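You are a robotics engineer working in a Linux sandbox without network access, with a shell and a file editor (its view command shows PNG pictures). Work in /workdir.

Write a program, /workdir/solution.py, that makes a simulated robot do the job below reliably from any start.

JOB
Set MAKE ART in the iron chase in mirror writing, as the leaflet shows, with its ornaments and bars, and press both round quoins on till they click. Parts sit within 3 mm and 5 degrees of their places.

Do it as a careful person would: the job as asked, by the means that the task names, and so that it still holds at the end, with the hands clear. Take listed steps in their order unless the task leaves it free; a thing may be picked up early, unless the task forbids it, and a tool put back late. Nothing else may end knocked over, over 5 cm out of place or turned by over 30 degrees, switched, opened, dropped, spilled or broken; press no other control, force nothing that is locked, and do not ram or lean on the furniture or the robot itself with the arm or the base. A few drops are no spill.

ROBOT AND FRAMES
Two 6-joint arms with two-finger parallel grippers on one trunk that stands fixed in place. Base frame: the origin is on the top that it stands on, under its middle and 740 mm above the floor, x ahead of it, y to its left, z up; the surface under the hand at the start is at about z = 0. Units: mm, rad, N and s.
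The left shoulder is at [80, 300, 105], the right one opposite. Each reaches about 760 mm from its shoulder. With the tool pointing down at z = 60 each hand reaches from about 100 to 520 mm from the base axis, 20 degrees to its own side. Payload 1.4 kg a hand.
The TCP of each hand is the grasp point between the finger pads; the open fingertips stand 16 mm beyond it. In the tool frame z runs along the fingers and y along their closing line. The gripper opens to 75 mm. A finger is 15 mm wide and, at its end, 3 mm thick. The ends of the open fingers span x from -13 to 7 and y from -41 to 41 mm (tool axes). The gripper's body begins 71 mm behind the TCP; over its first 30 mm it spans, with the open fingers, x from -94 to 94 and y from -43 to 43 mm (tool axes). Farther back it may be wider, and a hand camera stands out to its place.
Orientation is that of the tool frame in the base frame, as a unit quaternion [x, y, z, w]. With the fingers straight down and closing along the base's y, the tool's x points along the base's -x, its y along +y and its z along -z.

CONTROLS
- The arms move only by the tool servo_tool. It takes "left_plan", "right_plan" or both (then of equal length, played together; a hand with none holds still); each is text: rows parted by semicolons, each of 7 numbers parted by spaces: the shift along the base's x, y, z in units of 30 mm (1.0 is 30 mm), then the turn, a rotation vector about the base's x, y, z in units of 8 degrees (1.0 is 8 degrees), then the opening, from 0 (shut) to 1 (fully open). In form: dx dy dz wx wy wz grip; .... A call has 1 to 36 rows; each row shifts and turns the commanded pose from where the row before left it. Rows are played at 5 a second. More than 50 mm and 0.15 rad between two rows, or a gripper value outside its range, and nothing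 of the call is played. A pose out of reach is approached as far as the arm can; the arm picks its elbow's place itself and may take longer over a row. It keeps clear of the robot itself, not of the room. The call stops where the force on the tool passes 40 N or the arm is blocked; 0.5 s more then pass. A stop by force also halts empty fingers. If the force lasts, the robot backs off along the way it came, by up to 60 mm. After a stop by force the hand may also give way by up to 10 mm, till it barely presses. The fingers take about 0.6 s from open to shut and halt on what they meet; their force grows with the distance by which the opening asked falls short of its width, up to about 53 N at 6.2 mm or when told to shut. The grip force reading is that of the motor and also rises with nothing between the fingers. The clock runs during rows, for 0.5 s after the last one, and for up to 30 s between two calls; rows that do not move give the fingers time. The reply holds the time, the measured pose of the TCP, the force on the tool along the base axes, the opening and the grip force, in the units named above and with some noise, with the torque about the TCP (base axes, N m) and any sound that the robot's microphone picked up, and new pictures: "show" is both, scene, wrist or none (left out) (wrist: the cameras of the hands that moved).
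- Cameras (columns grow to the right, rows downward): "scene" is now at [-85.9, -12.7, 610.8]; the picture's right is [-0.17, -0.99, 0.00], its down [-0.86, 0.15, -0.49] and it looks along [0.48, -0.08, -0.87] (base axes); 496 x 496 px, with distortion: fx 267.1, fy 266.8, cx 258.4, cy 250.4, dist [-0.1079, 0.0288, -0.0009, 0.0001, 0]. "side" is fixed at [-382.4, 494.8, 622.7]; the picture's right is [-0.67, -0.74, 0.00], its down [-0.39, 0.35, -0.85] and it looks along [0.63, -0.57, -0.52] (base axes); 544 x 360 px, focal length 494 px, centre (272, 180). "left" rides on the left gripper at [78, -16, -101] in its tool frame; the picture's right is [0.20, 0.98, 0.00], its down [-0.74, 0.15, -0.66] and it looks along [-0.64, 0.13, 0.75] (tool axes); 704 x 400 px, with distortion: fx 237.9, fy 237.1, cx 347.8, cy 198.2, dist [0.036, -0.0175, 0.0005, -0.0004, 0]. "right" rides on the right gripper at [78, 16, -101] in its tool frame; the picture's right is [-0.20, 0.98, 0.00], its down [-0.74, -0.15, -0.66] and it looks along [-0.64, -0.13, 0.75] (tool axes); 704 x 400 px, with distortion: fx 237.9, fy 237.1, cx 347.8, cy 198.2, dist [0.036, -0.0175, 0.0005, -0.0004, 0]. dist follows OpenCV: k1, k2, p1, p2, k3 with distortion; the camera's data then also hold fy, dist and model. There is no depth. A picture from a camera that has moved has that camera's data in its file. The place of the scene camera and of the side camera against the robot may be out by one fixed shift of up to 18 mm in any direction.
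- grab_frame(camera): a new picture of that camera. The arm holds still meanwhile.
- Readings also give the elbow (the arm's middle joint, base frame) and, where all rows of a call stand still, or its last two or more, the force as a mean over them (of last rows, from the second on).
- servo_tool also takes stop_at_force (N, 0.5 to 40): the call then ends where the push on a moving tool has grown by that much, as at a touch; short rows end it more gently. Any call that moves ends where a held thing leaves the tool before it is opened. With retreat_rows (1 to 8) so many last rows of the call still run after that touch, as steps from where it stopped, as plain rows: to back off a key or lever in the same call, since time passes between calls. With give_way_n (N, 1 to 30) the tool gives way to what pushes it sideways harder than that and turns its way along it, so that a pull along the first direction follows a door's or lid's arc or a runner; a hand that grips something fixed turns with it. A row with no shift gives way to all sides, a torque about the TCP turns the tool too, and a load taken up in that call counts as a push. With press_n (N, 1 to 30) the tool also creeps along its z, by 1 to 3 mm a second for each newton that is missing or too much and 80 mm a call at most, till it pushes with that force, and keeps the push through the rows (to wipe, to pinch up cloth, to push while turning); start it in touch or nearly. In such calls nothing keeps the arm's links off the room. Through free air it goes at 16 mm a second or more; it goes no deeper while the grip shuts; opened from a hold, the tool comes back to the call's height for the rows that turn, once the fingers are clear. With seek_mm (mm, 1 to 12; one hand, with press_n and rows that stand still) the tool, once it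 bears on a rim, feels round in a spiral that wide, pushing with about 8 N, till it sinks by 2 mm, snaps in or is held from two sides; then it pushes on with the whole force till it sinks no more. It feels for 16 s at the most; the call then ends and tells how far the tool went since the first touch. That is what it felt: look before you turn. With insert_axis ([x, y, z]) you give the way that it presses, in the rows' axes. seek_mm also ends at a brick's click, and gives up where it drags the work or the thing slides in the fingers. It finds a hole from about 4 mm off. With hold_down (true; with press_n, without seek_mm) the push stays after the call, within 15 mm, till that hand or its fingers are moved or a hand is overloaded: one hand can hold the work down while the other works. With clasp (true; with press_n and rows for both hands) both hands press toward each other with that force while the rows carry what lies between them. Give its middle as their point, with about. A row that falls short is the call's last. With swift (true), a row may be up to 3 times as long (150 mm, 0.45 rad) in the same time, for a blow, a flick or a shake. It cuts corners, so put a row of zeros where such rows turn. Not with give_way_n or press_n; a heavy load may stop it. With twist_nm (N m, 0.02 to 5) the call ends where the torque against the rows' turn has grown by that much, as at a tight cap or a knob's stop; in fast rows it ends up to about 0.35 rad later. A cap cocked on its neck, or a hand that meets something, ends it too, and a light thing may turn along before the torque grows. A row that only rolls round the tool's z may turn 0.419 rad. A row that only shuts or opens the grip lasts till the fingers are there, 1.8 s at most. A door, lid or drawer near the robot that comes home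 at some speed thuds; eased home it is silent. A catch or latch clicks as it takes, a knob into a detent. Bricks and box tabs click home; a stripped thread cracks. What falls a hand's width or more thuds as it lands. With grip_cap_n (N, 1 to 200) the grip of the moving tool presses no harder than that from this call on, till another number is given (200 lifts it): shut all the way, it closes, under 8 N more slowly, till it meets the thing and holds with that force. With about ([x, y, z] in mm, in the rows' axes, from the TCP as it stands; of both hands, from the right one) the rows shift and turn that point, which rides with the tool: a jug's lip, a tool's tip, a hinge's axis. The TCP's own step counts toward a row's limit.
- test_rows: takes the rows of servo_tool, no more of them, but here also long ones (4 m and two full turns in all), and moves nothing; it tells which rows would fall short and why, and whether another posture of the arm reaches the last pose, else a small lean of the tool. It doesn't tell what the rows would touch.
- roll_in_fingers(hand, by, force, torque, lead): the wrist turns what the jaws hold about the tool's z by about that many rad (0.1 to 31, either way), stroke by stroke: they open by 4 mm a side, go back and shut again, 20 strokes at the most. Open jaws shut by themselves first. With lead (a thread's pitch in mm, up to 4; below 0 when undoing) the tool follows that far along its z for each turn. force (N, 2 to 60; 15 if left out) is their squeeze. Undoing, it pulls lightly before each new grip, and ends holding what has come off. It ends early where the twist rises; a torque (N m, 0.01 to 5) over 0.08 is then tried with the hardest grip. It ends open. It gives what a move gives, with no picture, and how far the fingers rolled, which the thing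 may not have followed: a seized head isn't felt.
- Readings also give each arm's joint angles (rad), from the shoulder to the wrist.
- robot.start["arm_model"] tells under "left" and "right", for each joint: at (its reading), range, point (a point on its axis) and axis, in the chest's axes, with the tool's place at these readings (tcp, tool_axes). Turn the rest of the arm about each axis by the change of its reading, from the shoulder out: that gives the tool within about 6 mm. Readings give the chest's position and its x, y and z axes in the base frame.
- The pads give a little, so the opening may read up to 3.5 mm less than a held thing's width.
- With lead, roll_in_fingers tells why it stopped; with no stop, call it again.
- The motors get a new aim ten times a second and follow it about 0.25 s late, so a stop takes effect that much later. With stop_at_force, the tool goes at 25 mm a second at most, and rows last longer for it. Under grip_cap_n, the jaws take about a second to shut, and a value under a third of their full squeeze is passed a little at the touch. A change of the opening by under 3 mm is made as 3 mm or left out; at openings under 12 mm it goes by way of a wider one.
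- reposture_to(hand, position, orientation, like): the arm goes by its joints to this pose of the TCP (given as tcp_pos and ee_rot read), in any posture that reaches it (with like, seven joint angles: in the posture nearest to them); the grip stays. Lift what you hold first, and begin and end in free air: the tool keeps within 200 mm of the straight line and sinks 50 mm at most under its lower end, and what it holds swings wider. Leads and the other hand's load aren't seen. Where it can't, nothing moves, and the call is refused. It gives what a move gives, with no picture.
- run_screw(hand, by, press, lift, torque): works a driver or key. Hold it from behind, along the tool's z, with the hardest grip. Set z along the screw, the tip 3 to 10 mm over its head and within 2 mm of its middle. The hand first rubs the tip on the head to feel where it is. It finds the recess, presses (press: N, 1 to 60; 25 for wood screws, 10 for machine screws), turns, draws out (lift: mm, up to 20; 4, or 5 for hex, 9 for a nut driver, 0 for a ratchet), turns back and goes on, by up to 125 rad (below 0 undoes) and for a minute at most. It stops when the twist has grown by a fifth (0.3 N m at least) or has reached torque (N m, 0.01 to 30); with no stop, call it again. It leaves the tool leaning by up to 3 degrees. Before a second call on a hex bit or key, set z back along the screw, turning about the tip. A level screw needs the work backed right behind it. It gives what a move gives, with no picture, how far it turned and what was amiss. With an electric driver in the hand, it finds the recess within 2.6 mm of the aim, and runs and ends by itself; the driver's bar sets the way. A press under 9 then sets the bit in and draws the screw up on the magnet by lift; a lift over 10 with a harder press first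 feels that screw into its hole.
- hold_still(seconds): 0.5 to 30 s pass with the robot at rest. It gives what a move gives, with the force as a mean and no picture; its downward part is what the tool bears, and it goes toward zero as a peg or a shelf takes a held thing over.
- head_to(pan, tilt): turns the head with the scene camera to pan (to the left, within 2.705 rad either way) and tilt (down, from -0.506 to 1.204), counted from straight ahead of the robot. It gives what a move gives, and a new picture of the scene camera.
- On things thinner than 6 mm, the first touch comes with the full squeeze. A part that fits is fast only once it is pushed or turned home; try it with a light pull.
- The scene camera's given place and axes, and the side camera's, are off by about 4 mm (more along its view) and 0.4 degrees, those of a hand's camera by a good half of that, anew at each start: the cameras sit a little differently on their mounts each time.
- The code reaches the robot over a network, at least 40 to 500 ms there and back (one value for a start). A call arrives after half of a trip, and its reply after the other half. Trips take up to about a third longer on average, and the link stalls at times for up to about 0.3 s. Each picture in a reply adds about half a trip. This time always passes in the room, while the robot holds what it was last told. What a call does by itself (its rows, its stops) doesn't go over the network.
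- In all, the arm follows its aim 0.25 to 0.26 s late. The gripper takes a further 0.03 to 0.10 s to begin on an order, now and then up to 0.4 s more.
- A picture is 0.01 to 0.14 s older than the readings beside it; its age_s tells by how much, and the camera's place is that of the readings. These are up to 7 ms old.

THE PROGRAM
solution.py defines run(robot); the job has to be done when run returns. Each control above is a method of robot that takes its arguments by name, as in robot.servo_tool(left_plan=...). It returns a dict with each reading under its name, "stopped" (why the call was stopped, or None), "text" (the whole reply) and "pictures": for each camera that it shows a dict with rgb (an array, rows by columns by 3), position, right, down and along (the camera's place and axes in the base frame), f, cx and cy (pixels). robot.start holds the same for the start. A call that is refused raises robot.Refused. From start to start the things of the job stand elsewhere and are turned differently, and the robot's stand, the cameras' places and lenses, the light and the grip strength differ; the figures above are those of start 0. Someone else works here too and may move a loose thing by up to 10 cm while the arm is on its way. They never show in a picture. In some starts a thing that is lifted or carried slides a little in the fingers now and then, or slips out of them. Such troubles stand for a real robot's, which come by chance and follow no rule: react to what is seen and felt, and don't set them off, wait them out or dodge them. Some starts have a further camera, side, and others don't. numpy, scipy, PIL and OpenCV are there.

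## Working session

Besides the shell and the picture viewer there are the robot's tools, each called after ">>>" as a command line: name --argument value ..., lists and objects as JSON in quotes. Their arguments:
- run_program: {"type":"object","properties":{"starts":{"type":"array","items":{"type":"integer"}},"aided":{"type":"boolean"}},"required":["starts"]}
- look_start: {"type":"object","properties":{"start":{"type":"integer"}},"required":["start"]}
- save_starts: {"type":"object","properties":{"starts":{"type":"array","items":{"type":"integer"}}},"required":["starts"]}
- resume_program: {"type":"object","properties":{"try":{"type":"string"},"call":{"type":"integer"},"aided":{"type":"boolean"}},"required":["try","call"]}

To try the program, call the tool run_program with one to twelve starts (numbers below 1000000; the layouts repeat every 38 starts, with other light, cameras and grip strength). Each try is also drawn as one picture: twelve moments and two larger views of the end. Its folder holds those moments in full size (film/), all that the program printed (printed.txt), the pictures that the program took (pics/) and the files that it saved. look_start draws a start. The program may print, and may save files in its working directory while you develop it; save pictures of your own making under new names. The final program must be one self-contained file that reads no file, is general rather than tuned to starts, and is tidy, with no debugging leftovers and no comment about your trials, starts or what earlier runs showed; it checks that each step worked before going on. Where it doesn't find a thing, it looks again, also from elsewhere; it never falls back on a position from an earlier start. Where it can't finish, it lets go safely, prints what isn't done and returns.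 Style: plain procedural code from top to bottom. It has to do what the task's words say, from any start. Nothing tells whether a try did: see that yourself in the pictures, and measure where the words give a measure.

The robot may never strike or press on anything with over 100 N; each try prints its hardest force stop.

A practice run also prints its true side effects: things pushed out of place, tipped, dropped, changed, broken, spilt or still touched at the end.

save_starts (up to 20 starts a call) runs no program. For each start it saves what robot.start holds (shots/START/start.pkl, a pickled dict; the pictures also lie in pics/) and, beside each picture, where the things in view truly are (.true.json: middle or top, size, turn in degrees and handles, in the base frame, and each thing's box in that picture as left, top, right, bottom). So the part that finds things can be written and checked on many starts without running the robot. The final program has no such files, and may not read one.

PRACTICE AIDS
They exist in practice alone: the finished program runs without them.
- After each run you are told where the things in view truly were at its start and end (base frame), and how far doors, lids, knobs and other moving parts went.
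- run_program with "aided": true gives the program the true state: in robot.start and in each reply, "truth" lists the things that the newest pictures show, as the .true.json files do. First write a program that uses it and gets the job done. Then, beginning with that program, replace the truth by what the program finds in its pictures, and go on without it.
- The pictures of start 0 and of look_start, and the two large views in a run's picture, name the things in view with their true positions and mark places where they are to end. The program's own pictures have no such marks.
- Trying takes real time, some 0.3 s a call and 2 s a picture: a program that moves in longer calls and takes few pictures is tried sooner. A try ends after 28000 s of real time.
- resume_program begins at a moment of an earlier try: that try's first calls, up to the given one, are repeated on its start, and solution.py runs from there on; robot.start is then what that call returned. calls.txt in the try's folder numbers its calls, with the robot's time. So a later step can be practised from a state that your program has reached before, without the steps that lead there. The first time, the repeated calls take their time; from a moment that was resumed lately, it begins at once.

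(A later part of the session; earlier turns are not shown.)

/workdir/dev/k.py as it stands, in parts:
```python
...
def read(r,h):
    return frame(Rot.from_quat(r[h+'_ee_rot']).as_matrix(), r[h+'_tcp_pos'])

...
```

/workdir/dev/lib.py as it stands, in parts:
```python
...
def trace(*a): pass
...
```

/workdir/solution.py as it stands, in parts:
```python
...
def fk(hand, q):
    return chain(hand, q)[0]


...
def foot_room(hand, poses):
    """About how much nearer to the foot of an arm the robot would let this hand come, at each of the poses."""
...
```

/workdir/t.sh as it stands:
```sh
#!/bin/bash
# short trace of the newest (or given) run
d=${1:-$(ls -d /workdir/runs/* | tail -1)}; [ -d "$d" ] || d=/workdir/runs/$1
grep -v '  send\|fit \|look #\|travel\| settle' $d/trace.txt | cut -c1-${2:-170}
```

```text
truly, at the end (base frame, mm): iron chase middle [220.0, -63.0, 8.0], turned -133.0 degrees; letter m block middle [440.0, 357.0, 12.0], turned -72.0 degrees; letter a block middle [481.0, 116.0, 12.0], turned -179.0 degrees; letter k block middle [231.0, 214.0, 12.0], turned 62.0 degrees; letter e block middle [111.0, 77.0, 12.0], turned 45.0 degrees; diamond ornament block middle [471.0, 243.0, 12.0], turned -173.0 degrees; letter a block middle [620.0, 66.0, 12.0], turned -98.0 degrees; letter r block middle [380.0, 21.0, 12.0], turned 4.0 degrees; letter t block middle [314.0, 276.0, 12.0], turned -14.0 degrees; tree ornament block middle [372.0, 159.0, 12.0], turned 172.0 degrees; long spacing bar middle [214.0, -247.0, 7.0], turned 42.0 degrees; long spacing bar middle [-59.0, -205.0, 7.0], turned -160.0 degrees; side bar middle [313.0, -147.0, 7.0], turned 48.0 degrees; round quoin middle [122.0, -381.0, 10.0], turned 131.0 degrees; round quoin middle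 [77.0, -144.0, 10.0], turned 8.0 degrees; leaflet middle [429.0, -223.0, 133.0], turned -141.0 degrees
Stopped: the right arm finds no way to its resting place
While clearing the hands: the right arm finds no way to its resting place
Not done: the M of place 1
Not done: the A of place 2
Not done: the K of place 3
Not done: the E of place 4
Not done: the long bar of place 5
Not done: the diamond of place 6
Not done: the A of place 7
Not done: the R of place 8
Not done: the T of place 9
Not done: the tree of place 10
Not done: the long bar of place 11
Not done: the side bar of place 12
Not done: the quoin of place 13
Not done: the quoin of place 14

start 21: the program ran to its end; ended at 725 s after 355 calls; force stops 0; side effects: none; picture: runs/028_start21/film.png
truly, at the start (base frame, mm): iron chase middle [274.0, 246.0, 8.0], turned -91.0 degrees; letter m block middle [245.0, 413.0, 12.0], turned -114.0 degrees; letter a block middle [427.0, 467.0, 12.0], turned -44.0 degrees; letter k block middle [255.0, 486.0, 12.0], turned 36.0 degrees; letter e block middle [146.0, 373.0, 12.0], turned 65.0 degrees; diamond ornament block middle [394.0, 602.0, 12.0], turned 126.0 degrees; letter a block middle [330.0, 572.0, 12.0], turned 130.0 degrees; letter r block middle [359.0, 451.0, 12.0], turned 141.0 degrees; letter t block middle [205.0, 561.0, 12.0], turned -177.0 degrees; tree ornament block middle [32.0, 466.0, 12.0], turned -116.0 degrees; long spacing bar middle [196.0, 30.0, 7.0], turned -78.0 degrees; long spacing bar middle [417.0, 103.0, 7.0], turned 121.0 degrees; side bar middle [313.0, -36.0, 7.0], turned -176.0 degrees; round quoin middle [420.0, 294.0, 10.0], turned -130.0 degrees; round quoin middle [366.0, -100.0, 10.0],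 turned -146.0 degrees
truly, at the end (base frame, mm): iron chase middle [274.0, 246.0, 8.0], turned -91.0 degrees; letter m block middle [321.0, 176.0, 17.0], turned -91.0 degrees; letter a block middle [427.0, 467.0, 12.0], turned -44.0 degrees; letter k block middle [323.0, 247.0, 17.0], turned -91.0 degrees; letter e block middle [324.0, 278.0, 17.0], turned -91.0 degrees; diamond ornament block middle [394.0, 602.0, 12.0], turned 126.0 degrees; letter a block middle [322.0, 213.0, 17.0], turned -91.0 degrees; letter r block middle [359.0, 451.0, 12.0], turned 141.0 degrees; letter t block middle [205.0, 561.0, 12.0], turned -177.0 degrees; tree ornament block middle [32.0, 466.0, 12.0], turned -116.0 degrees; long spacing bar middle [295.0, 235.0, 12.0], turned 89.0 degrees; long spacing bar middle [417.0, 103.0, 7.0], turned 121.0 degrees; side bar middle [313.0, -36.0, 7.0], turned -176.0 degrees; round quoin middle [420.0, 294.0, 10.0], turned -130.0 degrees; round quoin middle [366.0, -100.0, 10.0], turned -146.0 degrees; leaflet middle [589.0, 253.0, 133.0], turned -88.0 degrees
Trying again: no room to push the long bar
Trying again: no room to push the long bar
Trying again: no room to push the long bar
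Trying again: no room to push the long bar
Trying again: no room to push the long bar
Trying again: no room to push the long bar
Trying again: no room to push the long bar
Trying again: no room to push the long bar
Trying again: no room to push the long bar
Trying again: no room to push the long bar
Trying again: no room to push the long bar
Trying again: no room to push the long bar
Trying again: no room to push the long bar
Trying again: no room to push the long bar
Trying again: no room to push the long bar
Trying again: no room to push the long bar
Trying again: no room to push the long bar
Trying again: no room to push the long bar
Trying again: no room to push the long bar
Trying again: no room to push the long bar
Trying again: no room to push the long bar
Trying again: no room to push the long bar
Trying again: no room to push the long bar
Trying again: no room to push the long bar
Trying again: no room to push the long bar
Trying again: no room to push the long bar
Stopped: no room to push the long bar
Not done: the long bar of place 5
Not done: the diamond of place 6
Not done: the A of place 7
Not done: the R of place 8
Not done: the T of place 9
Not done: the tree of place 10
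Not done: the long bar of place 11
Not done: the side bar of place 12
Not done: the quoin of place 13
Not done: the quoin of place 14

start 22: the program ran to its end; ended at 685 s after 303 calls; force stops 0; side effects: none; picture: runs/028_start22/film.png
truly, at the start (base frame, mm): iron chase middle [310.0, -39.0, 8.0], turned -100.0 degrees; letter m block middle [382.0, 131.0, 12.0], turned 169.0 degrees; letter a block middle [141.0, 129.0, 12.0], turned 44.0 degrees; letter k block middle [448.0, -11.0, 12.0], turned -5.0 degrees; letter e block middle [124.0, 14.0, 12.0], turned 116.0 degrees; diamond ornament block middle [349.0, 250.0, 12.0], turned -101.0 degrees; letter a block middle [600.0, 177.0, 12.0], turned 147.0 degrees; letter r block middle [306.0, 397.0, 12.0], turned -128.0 degrees; letter t block middle [453.0, 71.0, 12.0], turned -97.0 degrees; tree ornament block middle [471.0, 368.0, 12.0], turned -160.0 degrees; long spacing bar middle [204.0, -186.0, 7.0], turned 1.0 degrees; long spacing bar middle [375.0, -227.0, 7.0], turned -180.0 degrees; side bar middle [332.0, -371.0, 7.0], turned 154.0 degrees; round quoin middle [490.0, -72.0, 10.0], turned -19.0 degrees; round quoin middle [501.0, -165.0, 10.0], turned 3.0 degrees; ink tin middle [699.0, 320.0, 28.0], turned 0.0 degrees
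truly, at the end (base frame, mm): iron chase middle [310.0, -39.0, 8.0], turned -100.0 degrees; letter m block middle [346.0, -115.0, 17.0], turned -100.0 degrees; letter a block middle [353.0, -79.0, 17.0], turned -100.0 degrees; letter k block middle [358.0, -45.0, 17.0], turned -100.0 degrees; letter e block middle [364.0, -15.0, 17.0], turned -100.0 degrees; diamond ornament block middle [349.0, 250.0, 12.0], turned -101.0 degrees; letter a block middle [600.0, 177.0, 12.0], turned 147.0 degrees; letter r block middle [306.0, 397.0, 12.0], turned -128.0 degrees; letter t block middle [453.0, 71.0, 12.0], turned -97.0 degrees; tree ornament block middle [471.0, 368.0, 12.0], turned -160.0 degrees; long spacing bar middle [204.0, -186.0, 7.0], turned 1.0 degrees; long spacing bar middle [328.0, -53.0, 12.0], turned -100.0 degrees; side bar middle [332.0, -371.0, 7.0], turned 154.0 degrees; round quoin middle [490.0, -72.0, 10.0], turned -19.0 degrees; round quoin middle [501.0, -165.0, 10.0], turned 3.0 degrees
Trying again: no room to push the long bar
Trying again: no room to push the long bar
Trying again: no room to push the long bar
Trying again: no room to push the long bar
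Trying again: no room to push the long bar
Trying again: no room to push the long bar
Trying again: no room to push the long bar
Trying again: no room to push the long bar
Trying again: no room to push the long bar
Trying again: no room to push the long bar
Trying again: no room to push the long bar
Trying again: no room to push the long bar
Trying again: no room to push the long bar
Trying again: no room to push the long bar
Trying again: no room to push the long bar
Trying again: no room to push the long bar
Trying again: no room to push the long bar
Trying again: no room to push the long bar
Trying again: no room to push the long bar
Trying again: no room to push the long bar
Trying again: no room to push the long bar
Trying again: no room to push the long bar
Trying again: no room to push the long bar
Trying again: no room to push the long bar
Trying again: no room to push the long bar
Trying again: no room to push the long bar
Stopped: no room to push the long bar
Not done: the long bar of place 5
Not done: the diamond of place 6
Not done: the A of place 7
Not done: the R of place 8
Not done: the T of place 9
Not done: the tree of place 10
Not done: the long bar of place 11
Not done: the side bar of place 12
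Not done: the quoin of place 13
Not done: the quoin of place 14

start 25: the program ran to its end; ended at 1648 s after 850 calls; force stops 0; side effects: none; picture: runs/028_start25/film.png
truly, at the start (base frame, mm): iron chase middle [299.0, 10.0, 8.0], turned -90.0 degrees; letter m block middle [169.0, 238.0, 12.0], turned -165.0 degrees; letter a block middle [280.0, 416.0, 12.0], turned -43.0 degrees; letter k block middle [281.0, 252.0, 12.0], turned 156.0 degrees; letter e block middle [162.0, 86.0, 12.0], turned 92.0 degrees; diamond ornament block middle [260.0, 346.0, 12.0], turned 12.0 degrees; letter a block middle [378.0, 176.0, 12.0], turned -42.0 degrees; letter r block middle [408.0, 298.0, 12.0], turned 100.0 degrees; letter t block middle [189.0, 423.0, 12.0], turned -142.0 degrees; tree ornament block middle [451.0, 20.0, 12.0], turned -99.0 degrees; long spacing bar middle [162.0, -175.0, 7.0], turned 130.0 degrees; long spacing bar middle [269.0, -219.0, 7.0], turned -89.0 degrees; side bar middle [328.0, -272.0, 7.0], turned -57.0 degrees; round quoin middle [404.0, -194.0, 10.0], turned 105.0 degrees; round quoin middle [479.0, -273.0, 10.0], turned -129.0 degrees; ink tin middle [649.0, 370.0, 28.0], turned 0.0 degrees
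truly, at the end (base frame, mm): iron chase middle [299.0, 10.0, 8.0], turned -90.0 degrees; letter m block middle [348.0, -59.0, 17.0], turned -90.0 degrees; letter a block middle [348.0, -22.0, 17.0], turned -90.0 degrees; letter k block middle [348.0, 12.0, 17.0], turned -90.0 degrees; letter e block middle [348.0, 42.0, 17.0], turned -90.0 degrees; diamond ornament block middle [292.0, -69.0, 17.0], turned 90.0 degrees; letter a block middle [292.0, -42.0, 17.0], turned -90.0 degrees; letter r block middle [292.0, -9.0, 17.0], turned -90.0 degrees; letter t block middle [292.0, 22.0, 17.0], turned -90.0 degrees; tree ornament block middle [292.0, 46.0, 17.0], turned -90.0 degrees; long spacing bar middle [320.0, -11.0, 12.0], turned 90.0 degrees; long spacing bar middle [264.0, -11.0, 12.0], turned -90.0 degrees; side bar middle [314.0, 65.0, 12.0], turned 0.0 degrees; round quoin middle [313.0, 85.0, 15.0], turned 8.0 degrees; round quoin middle [242.0, -10.0, 15.0], turned -37.0 degrees; ink tin middle [634.0, 470.0, 28.0], turned 0.0 degrees
Trying again: lost sight of the M
Trying again: the quoin does not go onto its pin
Trying again: lost sight of the long bar
Stopped: no long bar is within reach
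Not done: the long bar of place 5

start 28: the program ran to its end; ended at 723 s after 316 calls; force stops 0; side effects: none; picture: runs/028_start28/film.png
truly, at the start (base frame, mm): iron chase middle [346.0, 14.0, 8.0], turned -175.0 degrees; letter m block middle [489.0, 280.0, 12.0], turned 74.0 degrees; letter a block middle [147.0, 292.0, 12.0], turned 124.0 degrees; letter k block middle [335.0, -123.0, 12.0], turned -143.0 degrees; letter e block middle [396.0, 205.0, 12.0], turned -20.0 degrees; diamond ornament block middle [79.0, 29.0, 12.0], turned -7.0 degrees; letter a block middle [293.0, 259.0, 12.0], turned -15.0 degrees; letter r block middle [184.0, 96.0, 12.0], turned -7.0 degrees; letter t block middle [342.0, 405.0, 12.0], turned -1.0 degrees; tree ornament block middle [294.0, 184.0, 12.0], turned 0.0 degrees; long spacing bar middle [167.0, -161.0, 7.0], turned -96.0 degrees; long spacing bar middle [408.0, -402.0, 7.0], turned 3.0 degrees; side bar middle [509.0, -247.0, 7.0], turned 147.0 degrees; round quoin middle [419.0, -207.0, 10.0], turned -177.0 degrees; round quoin middle [490.0, -33.0, 10.0], turned 126.0 degrees; ink tin middle [699.0, 320.0, 28.0], turned 0.0 degrees
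truly, at the end (base frame, mm): iron chase middle [346.0, 14.0, 8.0], turned -175.0 degrees; letter m block middle [282.0, -41.0, 17.0], turned -175.0 degrees; letter a block middle [147.0, 292.0, 12.0], turned 124.0 degrees; letter k block middle [352.0, -35.0, 17.0], turned -175.0 degrees; letter e block middle [383.0, -32.0, 17.0], turned -175.0 degrees; diamond ornament block middle [79.0, 29.0, 12.0], turned -7.0 degrees; letter a block middle [319.0, -38.0, 17.0], turned -175.0 degrees; letter r block middle [184.0, 96.0, 12.0], turned -7.0 degrees; letter t block middle [342.0, 405.0, 12.0], turned -1.0 degrees; tree ornament block middle [294.0, 184.0, 12.0], turned 0.0 degrees; long spacing bar middle [336.0, -8.0, 12.0], turned -175.0 degrees; long spacing bar middle [408.0, -402.0, 7.0], turned 3.0 degrees; side bar middle [509.0, -247.0, 7.0], turned 147.0 degrees; round quoin middle [419.0, -207.0, 10.0], turned -177.0 degrees; round quoin middle [490.0, -33.0, 10.0], turned 126.0 degrees
Trying again: lost sight of the K
Trying again: no room to push the long bar
Trying again: no room to push the long bar
Trying again: no room to push the long bar
Trying again: no room to push the long bar
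Trying again: no room to push the long bar
Trying again: no room to push the long bar
Trying again: no room to push the long bar
Trying again: no room to push the long bar
Trying again: no room to push the long bar
Trying again: no room to push the long bar
Trying again: no room to push the long bar
Trying again: no room to push the long bar
Trying again: no room to push the long bar
Trying again: no room to push the long bar
Trying again: no room to push the long bar
Trying again: no room to push the long bar
Trying again: no room to push the long bar
Trying again: no room to push the long bar
Trying again: no room to push the long bar
Trying again: no room to push the long bar
Trying again: no room to push the long bar
Trying again: no room to push the long bar
Trying again: no room to push the long bar
Trying again: no room to push the long bar
Trying again: no room to push the long bar
Stopped: no room to push the long bar
Not done: the long bar of place 5
Not done: the diamond of place 6
Not done: the A of place 7
Not done: the R of place 8
Not done: the T of place 9
Not done: the tree of place 10
Not done: the long bar of place 11
Not done: the side bar of place 12
Not done: the quoin of place 13
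Not done: the quoin of place 14

start 32: the program ran to its end; ended at 1403 s after 669 calls; force stops 0; side effects: none; picture: runs/028_start32/film.png
truly, at the start (base frame, mm): iron chase middle [338.0, 57.0, 8.0], turned -132.0 degrees; letter m block middle [529.0, 88.0, 12.0], turned 118.0 degrees; letter a block middle [418.0, 416.0, 12.0], turned 72.0 degrees; letter k block middle [477.0, 11.0, 12.0], turned 102.0 degrees; letter e block middle [628.0, 197.0, 12.0], turned 148.0 degrees; diamond ornament block middle [264.0, 181.0, 12.0], turned -62.0 degrees; letter a block middle [505.0, 257.0, 12.0], turned -61.0 degrees; letter r block middle [664.0, 271.0, 12.0], turned -179.0 degrees; letter t block middle [376.0, 507.0, 12.0], turned 122.0 degrees; tree ornament block middle [413.0, 214.0, 12.0], turned -37.0 degrees; long spacing bar middle [117.0, 71.0, 7.0], turned 44.0 degrees; long spacing bar middle [241.0, 274.0, 7.0], turned -110.0 degrees; side bar middle [168.0, -179.0, 7.0], turned 75.0 degrees; round quoin middle [251.0, -82.0, 10.0], turned 86.0 degrees; round quoin middle [402.0, -75.0, 10.0], turned 92.0 degrees; leaflet middle [511.0, -175.0, 133.0], turned -131.0 degrees
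truly, at the end (base frame, mm): iron chase middle [338.0, 57.0, 8.0], turned -132.0 degrees; letter m block middle [328.0, -27.0, 17.0], turned -132.0 degrees; letter a block middle [353.0, 1.0, 17.0], turned -132.0 degrees; letter k block middle [375.0, 25.0, 17.0], turned -132.0 degrees; letter e block middle [396.0, 48.0, 17.0], turned -132.0 degrees; diamond ornament block middle [280.0, 3.0, 17.0], turned 48.0 degrees; letter a block middle [298.0, 23.0, 17.0], turned -132.0 degrees; letter r block middle [320.0, 47.0, 17.0], turned -132.0 degrees; letter t block middle [341.0, 70.0, 17.0], turned -132.0 degrees; tree ornament block middle [357.0, 89.0, 17.0], turned -132.0 degrees; long spacing bar middle [298.0, 66.0, 12.0], turned -132.0 degrees; long spacing bar middle [340.0, 28.0, 12.0], turned 48.0 degrees; side bar middle [386.0, 87.0, 12.0], turned 138.0 degrees; round quoin middle [399.0, 104.0, 15.0], turned 105.0 degrees; round quoin middle [282.0, 80.0, 15.0], turned -68.0 degrees; leaflet middle [511.0, -175.0, 133.0], turned -131.0 degrees
Trying again: lost sight of the long bar
Stopped: no long bar is within reach
Not done: the long bar of place 5

start 36: the program ran to its end; ended at 640 s after 316 calls; force stops 0; side effects: none; picture: runs/028_start36/film.png
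truly, at the start (base frame, mm): iron chase middle [376.0, -269.0, 8.0], turned -7.0 degrees; letter m block middle [114.0, 96.0, 12.0], turned -156.0 degrees; letter a block middle [274.0, 136.0, 12.0], turned -148.0 degrees; letter k block middle [175.0, -46.0, 12.0], turned 44.0 degrees; letter e block middle [176.0, 53.0, 12.0], turned -15.0 degrees; diamond ornament block middle [141.0, -238.0, 12.0], turned 50.0 degrees; letter a block middle [400.0, 55.0, 12.0], turned -59.0 degrees; letter r block middle [507.0, -114.0, 12.0], turned -154.0 degrees; letter t block middle [429.0, -70.0, 12.0], turned -61.0 degrees; tree ornament block middle [289.0, -55.0, 12.0], turned 69.0 degrees; long spacing bar middle [440.0, -560.0, 7.0], turned -166.0 degrees; long spacing bar middle [163.0, -364.0, 7.0], turned -92.0 degrees; side bar middle [514.0, -432.0, 7.0], turned -92.0 degrees; round quoin middle [359.0, -403.0, 10.0], turned -34.0 degrees; round quoin middle [245.0, -400.0, 10.0], turned 108.0 degrees; ink tin middle [684.0, 220.0, 28.0], turned 0.0 degrees
truly, at the end (base frame, mm): iron chase middle [376.0, -269.0, 8.0], turned -7.0 degrees; letter m block middle [450.0, -229.0, 17.0], turned -7.0 degrees; letter a block middle [274.0, 136.0, 12.0], turned -148.0 degrees; letter k block middle [380.0, -221.0, 17.0], turned -7.0 degrees; letter e block middle [348.0, -217.0, 17.0], turned -7.0 degrees; diamond ornament block middle [141.0, -238.0, 12.0], turned 50.0 degrees; letter a block middle [413.0, -224.0, 17.0], turned -7.0 degrees; letter r block middle [507.0, -114.0, 12.0], turned -154.0 degrees; letter t block middle [429.0, -70.0, 12.0], turned -61.0 degrees; tree ornament block middle [289.0, -55.0, 12.0], turned 69.0 degrees; long spacing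 bar middle [389.0, -250.0, 12.0], turned 173.0 degrees; long spacing bar middle [163.0, -364.0, 7.0], turned -92.0 degrees; side bar middle [514.0, -432.0, 7.0], turned -92.0 degrees; round quoin middle [359.0, -403.0, 10.0], turned -34.0 degrees; round quoin middle [245.0, -400.0, 10.0], turned 108.0 degrees
Trying again: lost sight of the A
Trying again: no room to push the long bar
Trying again: no room to push the long bar
Trying again: no room to push the long bar
Trying again: no room to push the long bar
Trying again: no room to push the long bar
Trying again: no room to push the long bar
Trying again: no room to push the long bar
Trying again: no room to push the long bar
Trying again: no room to push the long bar
Trying again: no room to push the long bar
Trying again: no room to push the long bar
Trying again: no room to push the long bar
Trying again: no room to push the long bar
Trying again: no room to push the long bar
Trying again: no room to push the long bar
Trying again: no room to push the long bar
Trying again: no room to push the long bar
Trying again: no room to push the long bar
Trying again: no room to push the long bar
Trying again: no room to push the long bar
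Trying again: no room to push the long bar
Trying again: no room to push the long bar
Trying again: no room to push the long bar
Trying again: no room to push the long bar
Trying again: no room to push the long bar
Stopped: no room to push the long bar
Not done: the long bar of place 5
Not done: the diamond of place 6
Not done: the A of place 7
Not done: the R of place 8
Not done: the T of place 9
Not done: the tree of place 10
Not done: the long bar of place 11
Not done: the side bar of place 12
Not done: the quoin of place 13
Not done: the quoin of place 14

start 2: the program ran to its end; ended at 794 s after 338 calls; force stops 0; side effects: none; picture: runs/028_start2/film.png
truly, at the start (base frame, mm): iron chase middle [349.0, -40.0, 8.0], turned -90.0 degrees; letter m block middle [392.0, 131.0, 12.0], turned 113.0 degrees; letter a block middle [171.0, 225.0, 12.0], turned -74.0 degrees; letter k block middle [465.0, 167.0, 12.0], turned 22.0 degrees; letter e block middle [301.0, 362.0, 12.0], turned 144.0 degrees; diamond ornament block middle [503.0, 69.0, 12.0], turned -51.0 degrees; letter a block middle [394.0, 298.0, 12.0], turned 57.0 degrees; letter r block middle [194.0, 291.0, 12.0], turned -172.0 degrees; letter t block middle [250.0, 159.0, 12.0], turned -135.0 degrees; tree ornament block middle [202.0, 73.0, 12.0], turned 163.0 degrees; long spacing bar middle [357.0, -242.0, 7.0], turned 37.0 degrees; long spacing bar middle [148.0, -4.0, 7.0], turned -27.0 degrees; side bar middle [435.0, -359.0, 7.0], turned 86.0 degrees; round quoin middle [489.0, -108.0, 10.0], turned 102.0 degrees; round quoin middle [327.0, -420.0, 10.0], turned -53.0 degrees; ink tin middle [699.0, 320.0, 28.0], turned 0.0 degrees
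truly, at the end (base frame, mm): iron chase middle [349.0, -40.0, 8.0], turned -90.0 degrees; letter m block middle [398.0, -109.0, 17.0], turned -90.0 degrees; letter a block middle [171.0, 225.0, 12.0], turned -74.0 degrees; letter k block middle [398.0, -38.0, 17.0], turned -90.0 degrees; letter e block middle [398.0, -7.0, 17.0], turned -90.0 degrees; diamond ornament block middle [503.0, 69.0, 12.0], turned -51.0 degrees; letter a block middle [398.0, -72.0, 17.0], turned -90.0 degrees; letter r block middle [194.0, 291.0, 12.0], turned -172.0 degrees; letter t block middle [250.0, 159.0, 12.0], turned -135.0 degrees; tree ornament block middle [202.0, 73.0, 12.0], turned 163.0 degrees; long spacing bar middle [370.0, -50.0, 12.0], turned 90.0 degrees; long spacing bar middle [148.0, -4.0, 7.0], turned -27.0 degrees; side bar middle [435.0, -359.0, 7.0], turned 86.0 degrees; round quoin middle [489.0, -108.0, 10.0], turned 102.0 degrees; round quoin middle [327.0, -420.0, 10.0], turned -53.0 degrees
Trying again: no room to push the long bar
Trying again: no room to push the long bar
Trying again: no room to push the long bar
Trying again: no room to push the long bar
Trying again: no room to push the long bar
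Trying again: no room to push the long bar
Trying again: no room to push the long bar
Trying again: no room to push the long bar
Trying again: no room to push the long bar
Trying again: no room to push the long bar
Trying again: no room to push the long bar
Trying again: no room to push the long bar
Trying again: no room to push the long bar
Trying again: no room to push the long bar
Trying again: no room to push the long bar
Trying again: no room to push the long bar
Trying again: no room to push the long bar
Trying again: no room to push the long bar
Trying again: no room to push the long bar
Trying again: no room to push the long bar
Trying again: no room to push the long bar
Trying again: no room to push the long bar
Trying again: no room to push the long bar
Trying again: no room to push the long bar
Trying again: no room to push the long bar
Trying again: no room to push the long bar
Stopped: no room to push the long bar
Not done: the long bar of place 5
Not done: the diamond of place 6
Not done: the A of place 7
Not done: the R of place 8
Not done: the T of place 9
Not done: the tree of place 10
Not done: the long bar of place 11
Not done: the side bar of place 12
Not done: the quoin of place 13
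Not done: the quoin of place 14

start 9: the program ran to its end; ended at 1547 s after 739 calls; force stops 0; side effects: none; picture: runs/028_start9/film.png
truly, at the start (base frame, mm): iron chase middle [349.0, -40.0, 8.0], turned -90.0 degrees; letter m block middle [194.0, 56.0, 12.0], turned -72.0 degrees; letter a block middle [361.0, 284.0, 12.0], turned -24.0 degrees; letter k block middle [475.0, 172.0, 12.0], turned 21.0 degrees; letter e block middle [543.0, 282.0, 12.0], turned 10.0 degrees; diamond ornament block middle [322.0, 377.0, 12.0], turned 79.0 degrees; letter a block middle [310.0, 150.0, 12.0], turned -32.0 degrees; letter r block middle [271.0, 249.0, 12.0], turned -128.0 degrees; letter t block middle [184.0, 379.0, 12.0], turned -76.0 degrees; tree ornament block middle [204.0, -39.0, 12.0], turned 27.0 degrees; long spacing bar middle [374.0, -302.0, 7.0], turned 61.0 degrees; long spacing bar middle [289.0, -300.0, 7.0], turned -88.0 degrees; side bar middle [249.0, -247.0, 7.0], turned -82.0 degrees; round quoin middle [474.0, -49.0, 10.0], turned -132.0 degrees; round quoin middle [462.0, -201.0, 10.0], turned -101.0 degrees; ink tin middle [699.0, 320.0, 28.0], turned 0.0 degrees
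truly, at the end (base frame, mm): iron chase middle [349.0, -40.0, 8.0], turned -90.0 degrees; letter m block middle [398.0, -109.0, 17.0], turned -90.0 degrees; letter a block middle [342.0, -92.0, 17.0], turned -90.0 degrees; letter k block middle [398.0, -38.0, 17.0], turned -90.0 degrees; letter e block middle [398.0, -8.0, 17.0], turned -90.0 degrees; diamond ornament block middle [342.0, -119.0, 17.0], turned -90.0 degrees; letter a block middle [398.0, -72.0, 17.0], turned -90.0 degrees; letter r block middle [342.0, -59.0, 17.0], turned -90.0 degrees; letter t block middle [342.0, -28.0, 17.0], turned -90.0 degrees; tree ornament block middle [342.0, -3.0, 17.0], turned -90.0 degrees; long spacing bar middle [370.0, -61.0, 12.0], turned 90.0 degrees; long spacing bar middle [314.0, -61.0, 12.0], turned 90.0 degrees; side bar middle [364.0, 15.0, 12.0], turned -180.0 degrees; round quoin middle [292.0, -60.0, 15.0], turned -165.0 degrees; round quoin middle [363.0, 35.0, 15.0], turned -87.0 degrees
Trying again: no room to push the long bar
Trying again: no room to push the long bar
Trying again: no room to push the long bar
Trying again: no room to push the long bar
Trying again: no room to push the long bar
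Trying again: no room to push the long bar
Trying again: no room to push the long bar
Trying again: no room to push the long bar
Trying again: no room to push the long bar
Trying again: no room to push the long bar
Trying again: no room to push the long bar
Trying again: no room to push the long bar
Trying again: no room to push the long bar
Trying again: no room to push the long bar
Trying again: lost sight of the long bar
Stopped: no long bar is within reach
Not done: the long bar of place 5
```

```bash
cd /workdir; cut -c1-200 runs/028_start20/trace.txt; ./t.sh 028_start19 170 | grep -v 'STATE\|gaps\|released' | cut -c1-190 | tail -62; python3 -c "
import cv2,numpy as np,glob
f=sorted(glob.glob('runs/028_start20/film/*')); 
a=cv2.imread('shots/20/pics/000_scene.png');b=cv2.imread(f[-1]);print(b.shape)
cv2.imwrite('v/a.png',np.hstack([cv2.resize(a,(700,700)),cv2.resize(b,(700,700))]))"
```

```text
[1 1s]   send left [398.   295.28 110.13] lag [ 1. -0.  0.  0.  0. -1.] F [0.1, -0.08, -0.05] open 75.1 0.0
[3 4s]   send left [246.25 298.1  141.25] lag [ -2. -17.  21.  -0.   6.  -4.] F [1.93, 0.91, 1.98] open 75.1 0.1
[4 6s]   send right [ 239.53 -467.05  134.03] lag [ 1. -0.  1. -0. -0. -1.] F [-0.08, -0.1, -0.08] open 75.1 0.0
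[6 10s]   send right [ 209.22 -411.12  140.05] lag [  7. -10.  12.  -5.  -2.  -8.] F [0.91, -2.28, 1.85] open 75.1 0.0
[7 11s]  look #3 scene
[7 11s] chase found [222.21 -66.7    0.83] 2.0
[7 11s]  fit chase share 0.93 447 d [  0.49   1.93   7.41   0.88  -1.1  -17.02] sd [0.56 0.78 1.59 5.67 5.96 4.47] at [221.11 -65.05   7.41] 46.83
[7 11s] leaflet found [ 377.01 -153.71   -2.44] 1.0377876
[7 11s] STATE end
[7 11s]  travel left 6.68 [8, 28, 8] 0
[8 15s]   send left [213.46 406.47 140.15] lag [  3. -13.  14.  -4.   3.   9.] F [2.39, 0.63, 1.56] open 75.1 0.0
[9 16s] JUDGE worst 396.21 ['M [388.71  76.74] yaw -119 tilt 0 z [0.0, 23.0]', 'A [ 277.41 -117.61] yaw 134 tilt 0 z [0.0, 23.0]', 'K [212.09 132.07] yaw 15 tilt 0 z [0.0, 23.0]', 'E [ 60.55 126.4 ] y
[29 71s] pins [0.3  1.02 0.54 1.21 0.63 0.52 0.39 0.14 0.4  0.33 0.  ] belief [-22.22   8.55   3.24  15.21  16.55 -22.03 -44.51   9.71  -1.15  68.97  34.51  14.72] [  -9.
[29 71s] leaflet found [604.23 -74.78  -0.89] 1.1392344
[47 125s] PLAN M right 0.0 42 62 0.0 None
[82 193s] PLAN A right 0.87 42 62 0.87 None
[89 211s] TEXT servo_tool ["right hand out of reach, approached as far as the arm can: row 3 (row 3: the arm would meet the robot's body; short by 4.0 mm and 0.0 rad)"]
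[89 211s] SETBACK the fingers met something beside the A
[95 222s] PLAN A right 0.87 42 56 1.47 None
[100 236s] TEXT servo_tool ["right hand out of reach, approached as far as the arm can: row 5 (row 5: the arm would meet the robot's body; short by 4.0 mm and 0.017 rad)"
[100 236s] SETBACK the fingers met something beside the A
[105 244s] PLAN A right 0.87 34 48 1.47 None
[145 322s] PLAN K right 0.0 33 53 0.13 None
[180 387s] PLAN E right 0.87 42 62 0.96 None
[189 405s] BLOCKED 0.43 6.37
[189 405s] SETBACK the fingers met something beside the E
[193 412s] PLAN E right 1.95 42 62 1.95 None
[242 510s] PLAN long bar right 0.0 14 34 0.0 None
[290 616s] PLAN diamond right 0.0 42 62 0.0 None
[322 678s] PLAN A right 0.22 34 48 1.93 None
[328 695s] TEXT servo_tool ["right hand out of reach, approached as far as the arm can: row 1 (row 1: the arm would meet the robot's body; short by 8.0 mm and 0.017 rad)"
[328 695s] SETBACK the fingers met something beside the A
[332 705s] PLAN A right 1.95 42 62 1.95 None
[335 712s] SETBACK lost sight of the A
[337 715s] TEXT servo_tool ["right hand out of reach, approached as far as the arm can: row 1 (row 1: the arm would meet the robot's body; short by 6.0 mm and 0.017 rad)"
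[344 734s] PLAN A right 0.68 34 54 1.13 None
[380 812s] PLAN R right 0.0 42 62 0.0 None
[427 907s] PLAN T right 0.22 42 62 0.22 None
[477 1008s] PLAN tree left 0.0 20 40 3.58 [370. -10.]
[495 1054s] PLAN tree right 0.0 42 62 0.3 None
[543 1154s] PLAN long bar right 2.27 14 34 3.67 None
[561 1198s] UNSETTLED 5.2 1.97
[597 1270s] PLAN side bar right 1.36 14 34 2.16 None
[642 1361s] PLAN quoin right 0.0 26 46 0.56 None
[664 1406s] quoin (-0.7, 0) [-0.91  0.24 -0.07]
[665 1412s] TEXT servo_tool ['heard: snap']
[667 1416s] PLAN quoin right 3.47 26 46 3.47 None
[688 1456s] quoin (-0.7, 0) [-2.96 -0.93 10.82]
[701 1474s] quoin (-1.5, 0) [ 1.4  -0.49  5.22]
[702 1478s] TEXT servo_tool ["right hand out of reach, approached as far as the arm can: row 11 (row 11: the arm would meet the robot's body; short by 4.0 mm and 0.017 ra
[704 1479s] TEXT servo_tool ["right hand out of reach, approached as far as the arm can: row 1 (row 1: the arm would meet the robot's body; short by 6.0 mm and 0.017 rad)
[707 1483s] TEXT servo_tool ["right hand out of reach, approached as far as the arm can: row 2 (row 2: the arm would meet the robot's body; short by 5.0 mm and 0.017 rad)
[708 1484s] TEXT servo_tool ["right hand out of reach, approached as far as the arm can: row 2 (row 2: the arm would meet the robot's body; short by 5.0 mm and 0.017 rad)
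[709 1485s] TEXT servo_tool ["right hand out of reach, approached as far as the arm can: row 2 (row 2: the arm would meet the robot's body; short by 6.0 mm and 0.017 rad)
[710 1486s] TEXT servo_tool ["right hand out of reach, approached as far as the arm can: row 2 (row 2: the arm would meet the robot's body; short by 6.0 mm and 0.017 rad)
[711 1487s] TEXT servo_tool ["right hand out of reach, approached as far as the arm can: row 2 (row 2: the arm would meet the robot's body; short by 6.0 mm and 0.017 rad)
[712 1488s] TEXT servo_tool ["right hand out of reach, approached as far as the arm can: row 2 (row 2: the arm would meet the robot's body; short by 6.0 mm and 0.017 rad)
[713 1491s] SETBACK the right hand did not get through
[716 1497s] TEXT servo_tool ['stopped in row 1 (right hand): the force on the tool passed its limit at 40 N (the readings are from after the stop); the commanded pose is 
[724 1516s] TEXT servo_tool ['heard: snap']
[735 1540s] check M 0 [inf inf inf]
[735 1540s] check long bar 0 [inf inf inf]
[735 1540s] check long bar 0 [inf inf inf]
[735 1540s] check K 0 [inf inf inf]
[735 1540s] check A 0 [inf inf inf]
[735 1540s] check diamond 0 [inf inf inf]
[735 1540s] check R 0 [inf inf inf]
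[735 1540s] check tree 0 [inf inf inf]
[735 1540s] check T 0 [inf inf inf]
[735 1540s] check E 0 [inf inf inf]
[735 1540s] check side bar 0 [inf inf inf]
[735 1540s] check A 0 [inf inf inf]
[741 1550s] SETBACK lost sight of the M
[746 1563s] JUDGE worst 1.57 []
(400, 640, 3)
```

View /workdir/v/a.png

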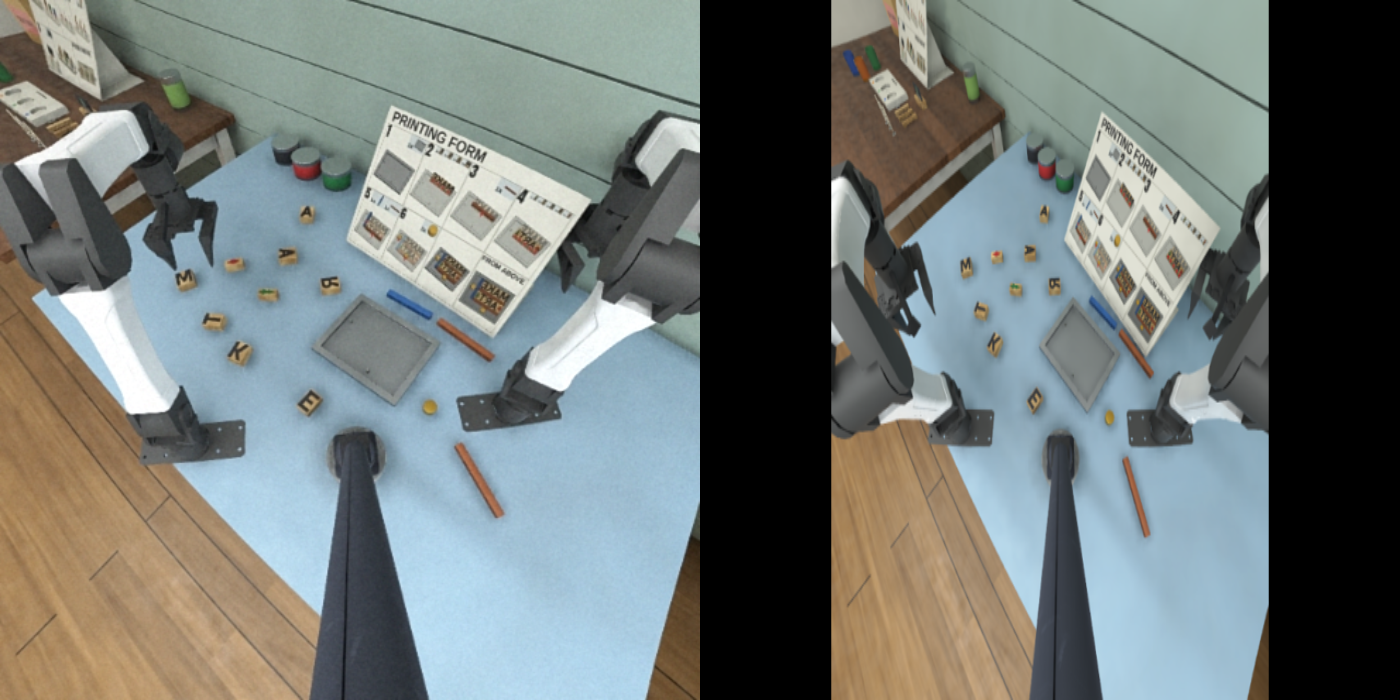

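```bash
cd /workdir; awk -F'[[ ]' '$2>=700 && $2<=738' runs/028_start19/trace.txt | grep -v 'settle\|check' | cut -c1-165
```

```text
[700 1474s]   send right [ 298.99 -243.58   31.93] lag [  0.  25.  11. -17. -10.   3.] F [-6.06, -1.81, 7.04] open 24.5 50.8
[701 1474s]   send right [ 299.08 -243.55   31.93] lag [  0.  24.  11. -17. -10.   3.] F [-5.79, -1.55, 6.55] open 24.5 50.8
[701 1474s]  look #159 right
[701 1474s]  fit chase share 0.95 236 d [-0.29 -0.63  0.08 -1.29 -2.51  0.62] sd [0.14 0.22 0.13 1.94 1.74 1.68] at [ 335.28 -194.8     0.08] -56.35
[701 1474s]  fit quoin share 0.84 36 d [ 0.03  0.02 -0.07  0.55  0.56 -0.  ] sd [ 0.97  0.29  0.45  9.32 10.96 10.  ] at [ 300.81 -243.5    10.43] 11.56
[701 1474s] quoin (-1.5, 0) [ 1.4  -0.49  5.22]
[702 1478s] TEXT servo_tool ["right hand out of reach, approached as far as the arm can: row 11 (row 11: the arm would meet the robot's body; short by 4.0 mm and 0.0
[702 1478s]   send right [ 290.34 -242.63   24.56] lag [ -1.  -7. -17.  -9. -17.   4.] F None open 24.5 51.0
[703 1478s]   send right [ 290.34 -242.63   24.56] lag [0. 0. 0. 0. 0. 0.] F [-1.06, -0.32, 21.13] open 24.5 50.6
[704 1479s] TEXT servo_tool ["right hand out of reach, approached as far as the arm can: row 1 (row 1: the arm would meet the robot's body; short by 6.0 mm and 0.017
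[704 1479s]   send right [ 290.06 -242.3    24.28] lag [ 1.  1. -1.  1. -3. -1.] F None open 24.5 51.1
[705 1480s]   send right [ 290.06 -242.3    24.28] lag [0. 0. 0. 0. 0. 0.] F [-0.39, 0.08, 23.48] open 24.5 51.4
[706 1482s]   send right [ 288.52 -245.78   19.84] lag [ -0. -15.  -6.   4.  11. -25.] F [0.83, 0.37, 20.05] open 35.0 0.1
[707 1483s] TEXT servo_tool ["right hand out of reach, approached as far as the arm can: row 2 (row 2: the arm would meet the robot's body; short by 5.0 mm and 0.017
[707 1483s]   send right [ 288.52 -245.78   19.84] lag [  -0.  -46. -123.  174.    9.  -10.] F None open 35.0 0.0
[708 1484s] TEXT servo_tool ["right hand out of reach, approached as far as the arm can: row 2 (row 2: the arm would meet the robot's body; short by 5.0 mm and 0.017
[708 1484s]   send right [ 288.52 -245.78   19.84] lag [   0.  -46. -123.  174.    0.    0.] F None open 35.0 0.1
[708 1484s] STATE 13 quoin
[709 1485s] TEXT servo_tool ["right hand out of reach, approached as far as the arm can: row 2 (row 2: the arm would meet the robot's body; short by 6.0 mm and 0.017
[709 1485s]   send right [ 288.52 -245.78   19.84] lag [   0.  -48. -130.  183.    0.    0.] F None open 35.0 0.1
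[710 1486s] TEXT servo_tool ["right hand out of reach, approached as far as the arm can: row 2 (row 2: the arm would meet the robot's body; short by 6.0 mm and 0.017
[710 1486s]   send right [ 288.52 -245.78   19.74] lag [   0.  -49. -131.  184.    0.    0.] F None open 35.0 0.0
[711 1487s] TEXT servo_tool ["right hand out of reach, approached as far as the arm can: row 2 (row 2: the arm would meet the robot's body; short by 6.0 mm and 0.017
[711 1487s]   send right [ 286.65 -244.03   17.27] lag [  -4.  -55. -134.  186.  -10.   11.] F None open 24.5 51.1
[712 1488s] TEXT servo_tool ["right hand out of reach, approached as far as the arm can: row 2 (row 2: the arm would meet the robot's body; short by 6.0 mm and 0.017
[712 1488s]   send right [ 286.68 -244.17   17.27] lag [  -2.  -53. -137.  194.    3.    3.] F None open 24.5 50.8
[712 1488s]  travel right 0.56 [-7, 28, 8] 0
[713 1491s]   send right [ 294.32 -244.6    26.08] lag [  32.  -25. -121.  136.  -91. -172.] F [3.03, 0.67, 6.65] open 24.5 50.9
[713 1491s] SETBACK the right hand did not get through
[714 1494s]   send right [ 293.78 -244.81   24.66] lag [  17.  -27. -104.  142.  -36.  -61.] F [5.25, 2.23, 9.45] open 24.5 51.2
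[715 1496s]   send right [ 293.48 -245.34   24.12] lag [  14.  -33. -102.  141.  -27.  -50.] F [5.95, 2.65, 8.66] open 24.5 51.1
[716 1497s] TEXT servo_tool ['stopped in row 1 (right hand): the force on the tool passed its limit at 40 N (the readings are from after the stop); the commanded pos
[716 1497s]   send right [ 295.98 -240.46   30.45] lag [   3.  -21.  -87.  130.  -62. -103.] F [7.3, 2.2, 10.65] open 43.0 5.9
[716 1497s] STATE 13 quoin
[717 1499s]   send right [ 292.94 -242.31   57.83] lag [  2.   2. -22.  10.  12.  12.] F [-3.69, -0.69, -1.15] open 74.9 0.1
[718 1501s]   send right [ 293.88 -242.18   61.63] lag [  5. -17. -10.   7.  10.  12.] F [2.56, 0.48, -0.28] open 0.0 35.1
[718 1501s]  travel right 1.5 [8, 28, 8] 0
[719 1503s]   send right [ 296.17 -246.24   54.86] lag [  9.   2. -28.   6.   4.  10.] F [-3.33, -1.86, -0.87] open 0.0 34.9
[720 1504s]   send right [ 296.26 -246.23   54.86] lag [  8.   1. -22.   6.   4.   9.] F [-2.95, -1.11, -0.86] open 0.0 35.0
[720 1504s]  look #160 right
[720 1504s]  fit chase share 0.23 57 d [ 0.65 -0.7  -0.77 -1.04 -2.88  1.51] sd [0.21 0.34 0.27 3.27 3.4  2.71] at [ 335.69 -195.62   -0.77] -56.3
[721 1506s]   send right [ 297.08 -244.94   48.03] lag [  6. -19.   0.  -8.  14.  25.] F [3.34, 0.66, 0.53] open 0.0 35.5
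[722 1508s]   send right [ 299.94 -244.24   49.99] lag [  8. -19.  -1.  -8.  14.  22.] F [2.77, 0.99, 0.25] open 0.0 35.4
[723 1510s]   send right [ 299.53 -244.12   40.4 ] lag [  6.  28.  -3. -18.  11.  13.] F [-2.82, -1.28, 6.44] open 0.0 34.9
[724 1516s] TEXT servo_tool ['heard: snap']
[724 1516s]   send right [ 299.63 -244.68   40.44] lag [-0. -7.  7. -8.  7. 14.] F [2.49, 0.76, 4.07] open 0.0 35.2
[725 1518s]   send right [ 296.74 -245.42   52.25] lag [  4. -25.   4.   3.   8.   9.] F [2.34, 1.01, -0.11] open 0.0 35.4
[726 1520s]   send right [ 295.79 -245.81   52.65] lag [  6. -21.   1.   2.   8.  11.] F [1.41, 0.92, -0.04] open 74.5 0.2
[727 1522s]   send right [ 294.64 -245.97   53.55] lag [  3. -21.  -1.   4.   8.  12.] F [1.33, 0.55, -0.43] open 74.5 0.0
[727 1522s]  travel right 1.51 [8, 28, 8] 0
[728 1524s]   send right [ 311.52 -159.54   90.86] lag [ 12.   2. -20.   2.   7.   9.] F [-1.96, -1.42, -1.05] open 74.5 0.0
[729 1525s]   send right [ 311.6  -159.51   90.86] lag [ 10.   2. -17.   2.   6.   9.] F [-1.46, -0.97, -0.92] open 74.5 0.1
[729 1525s]  look #161 right
[729 1525s]  fit chase share 0.4 115 d [ 0.6  -0.81  0.17 -0.39  0.54  0.64] sd [0.19 0.19 0.39 3.94 3.59 2.09] at [ 335.56 -195.64    0.17] -56.35
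[729 1525s]  travel right 5.0 [8, 28, 8] 0
[730 1530s]   send right [ 346.87 -228.3    91.28] lag [ -6.  11. -28.  12.  16.  26.] F [-1.43, 0.11, -0.59] open 74.5 0.1
[731 1531s]   send right [ 347.06 -228.5    91.18] lag [ -5.  10. -22.  11.  14.  15.] F [-2.04, -0.15, -1.08] open 74.5 0.0
[731 1531s]  look #162 right
[731 1531s]  fit chase share 0.26 73 d [ 1.01 -1.12 -0.57  1.02 -2.36  2.86] sd [0.34 0.19 0.38 3.35 3.72 2.46] at [ 335.54 -196.15   -0.57] -56.22
[731 1531s]  travel right 5.18 [8, 28, 8] 0
[732 1533s]   send right [ 303.81 -190.67   91.67] lag [  1.  -3. -12.  11.  15.  17.] F [3.73, 2.51, 1.01] open 74.5 0.1
[733 1534s]   send right [ 303.81 -190.67   91.67] lag [  1.  -3. -11.  10.  13.  15.] F [2.59, 1.1, 1.11] open 74.5 0.0
[733 1534s]  look #163 right
[733 1534s]  fit chase share 0.34 82 d [ 0.18 -0.49 -0.24  0.36 -0.56  0.99] sd [0.43 0.26 0.43 3.55 3.71 2.69] at [ 335.6  -195.11   -0.24] -56.33
[733 1534s]  travel right 5.07 [8, 28, 8] 0
[734 1539s]   send right [ 331.67 -214.56   92.42] lag [ -1.   1. -11.   1.  10.  -5.] F [-2.43, -0.48, -0.56] open 74.5 0.1
[735 1540s]   send right [ 331.77 -214.56   92.42] lag [ -1.   1. -11.   1.   9.  -6.] F [-2.26, -0.29, -0.85] open 74.5 0.1
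[735 1540s]  look #164 right
[735 1540s]  fit chase share 0.2 37 d [-0.04 -0.9  -0.23 -0.96 -0.38  0.92] sd [0.53 0.31 0.44 3.91 3.77 2.85] at [ 335.13 -195.15   -0.23] -56.33
[735 1540s] STATE 0 M
[736 1542s]   send right [ 331.87 -214.56   92.52] lag [ -1.   1. -10.   1.   9.  -6.] F [-1.89, -0.22, -1.03] open 74.5 0.1
[737 1542s]   send right [ 331.87 -214.56   92.52] lag [ -1.   1. -10.   1.   9.  -6.] F [-2.53, 0.01, -0.64] open 74.5 0.1
[737 1542s]  look #165 right
[737 1542s]  fit chase share 0.2 36 d [-0.13 -1.16 -0.22 -1.04  0.08  0.9 ] sd [0.52 0.3  0.43 3.89 3.75 2.93] at [ 334.87 -195.23   -0.22] -56.34
[737 1542s]  travel right 2.51 [8, 28, 8] 0
[738 1545s]   send right [ 425.49 -230.92   68.74] lag [ -1.  15. -22.  11.  12.  10.] F [-5.29, -0.55, -1.3] open 74.5 0.1
```

```bash
cd /workdir; grep '^\[\(702\|707\|716\) ' runs/028_start19/trace.txt | grep TEXT | cut -c1-700; cat > dev/g1.py <<'E'
exec(open('dev/lib.py').read())
import re
for f in sorted(glob.glob('runs/02[678]_*/trace.txt')):
    run=os.path.dirname(f)
    calls=[int(l[1:].split()[0]) for l in open(f) if "robot's body" in l]
    if not calls: continue
    D={d[-1]:d for d in pickle.load(open(run+'/data.pkl','rb'))}
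    for c in calls[:5]:
        h,q,aim=D[c][:3]
        T=np.array([fk(h,q),fk(h,aim)])
        print(run[5:],c,h,'q',q,'tcp',T[0,:3,3].round(),'foot',foot_room(h,T))
E
python3 dev/g1.py; ls dev; grep -l test_rows dev/*.py runs/*/solution.py
```

```text
[702 1478s] TEXT servo_tool ["right hand out of reach, approached as far as the arm can: row 11 (row 11: the arm would meet the robot's body; short by 4.0 mm and 0.017 rad)"]
[707 1483s] TEXT servo_tool ["right hand out of reach, approached as far as the arm can: row 2 (row 2: the arm would meet the robot's body; short by 5.0 mm and 0.017 rad)"]
[716 1497s] TEXT servo_tool ['stopped in row 1 (right hand): the force on the tool passed its limit at 40 N (the readings are from after the stop); the commanded pose is now the measured one']
027_start14 319 right q [ 1.36  0.79 -0.47 -0.71  0.26  0.47] tcp [147. 207.  35.] foot [18.05 18.06]
027_start3 230 left q [-1.45  0.83 -0.56 -0.48 -0.04 -0.39] tcp [ 129. -172.   31.] foot [25.72 24.42]
028_start19 89 right q [ 1.44  0.68 -0.36 -0.7   0.05  0.28] tcp [129. 181.  51.] foot [23.62 20.75]
028_start19 100 right q [ 1.61 -0.35  0.91 -0.94 -0.09 -0.19] tcp [ 58. -82.  34.] foot [42.11 42.96]
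028_start19 328 right q [ 1.48  0.79 -0.55 -0.3   0.11  1.83] tcp [128. 181.  50.] foot [7.75 4.77]
028_start19 337 right q [ 1.42  0.58 -0.23 -0.83  0.09  0.28] tcp [131. 185.  67.] foot [26.87 52.06]
028_start19 702 right q [ 0.3  -0.3   0.92 -1.14 -0.05 -0.05] tcp [ 309. -231.   34.] foot [66.91 73.21]
a1.py
a10.py
a11.py
a12.py
a2.py
a3.py
a4.py
a5.py
a6.py
a7.py
a8.py
a9.py
b1.py
b2.py
b3.py
b4.py
b5.py
b6.py
b7.py
bias.py
bias2.py
c1.py
c2.py
c3.py
c4.py
c5.py
c6.py
c7.py
c8.py
c9.py
e1.py
e2.py
e3.py
ed.py
ex.py
f1.py
f2.py
g1.py
g2.py
g3.py
g4.py
g5.py
gq.py
h1.py
h2.py
h3.py
hooks.py
k.py
kin.py
lib.py
main.py
p1.py
p2.py
p3.py
r.py
sl.py
vis0.py
z1.py
dev/f2.py
runs/004_start2/solution.py
runs/017_start29/solution.py
```

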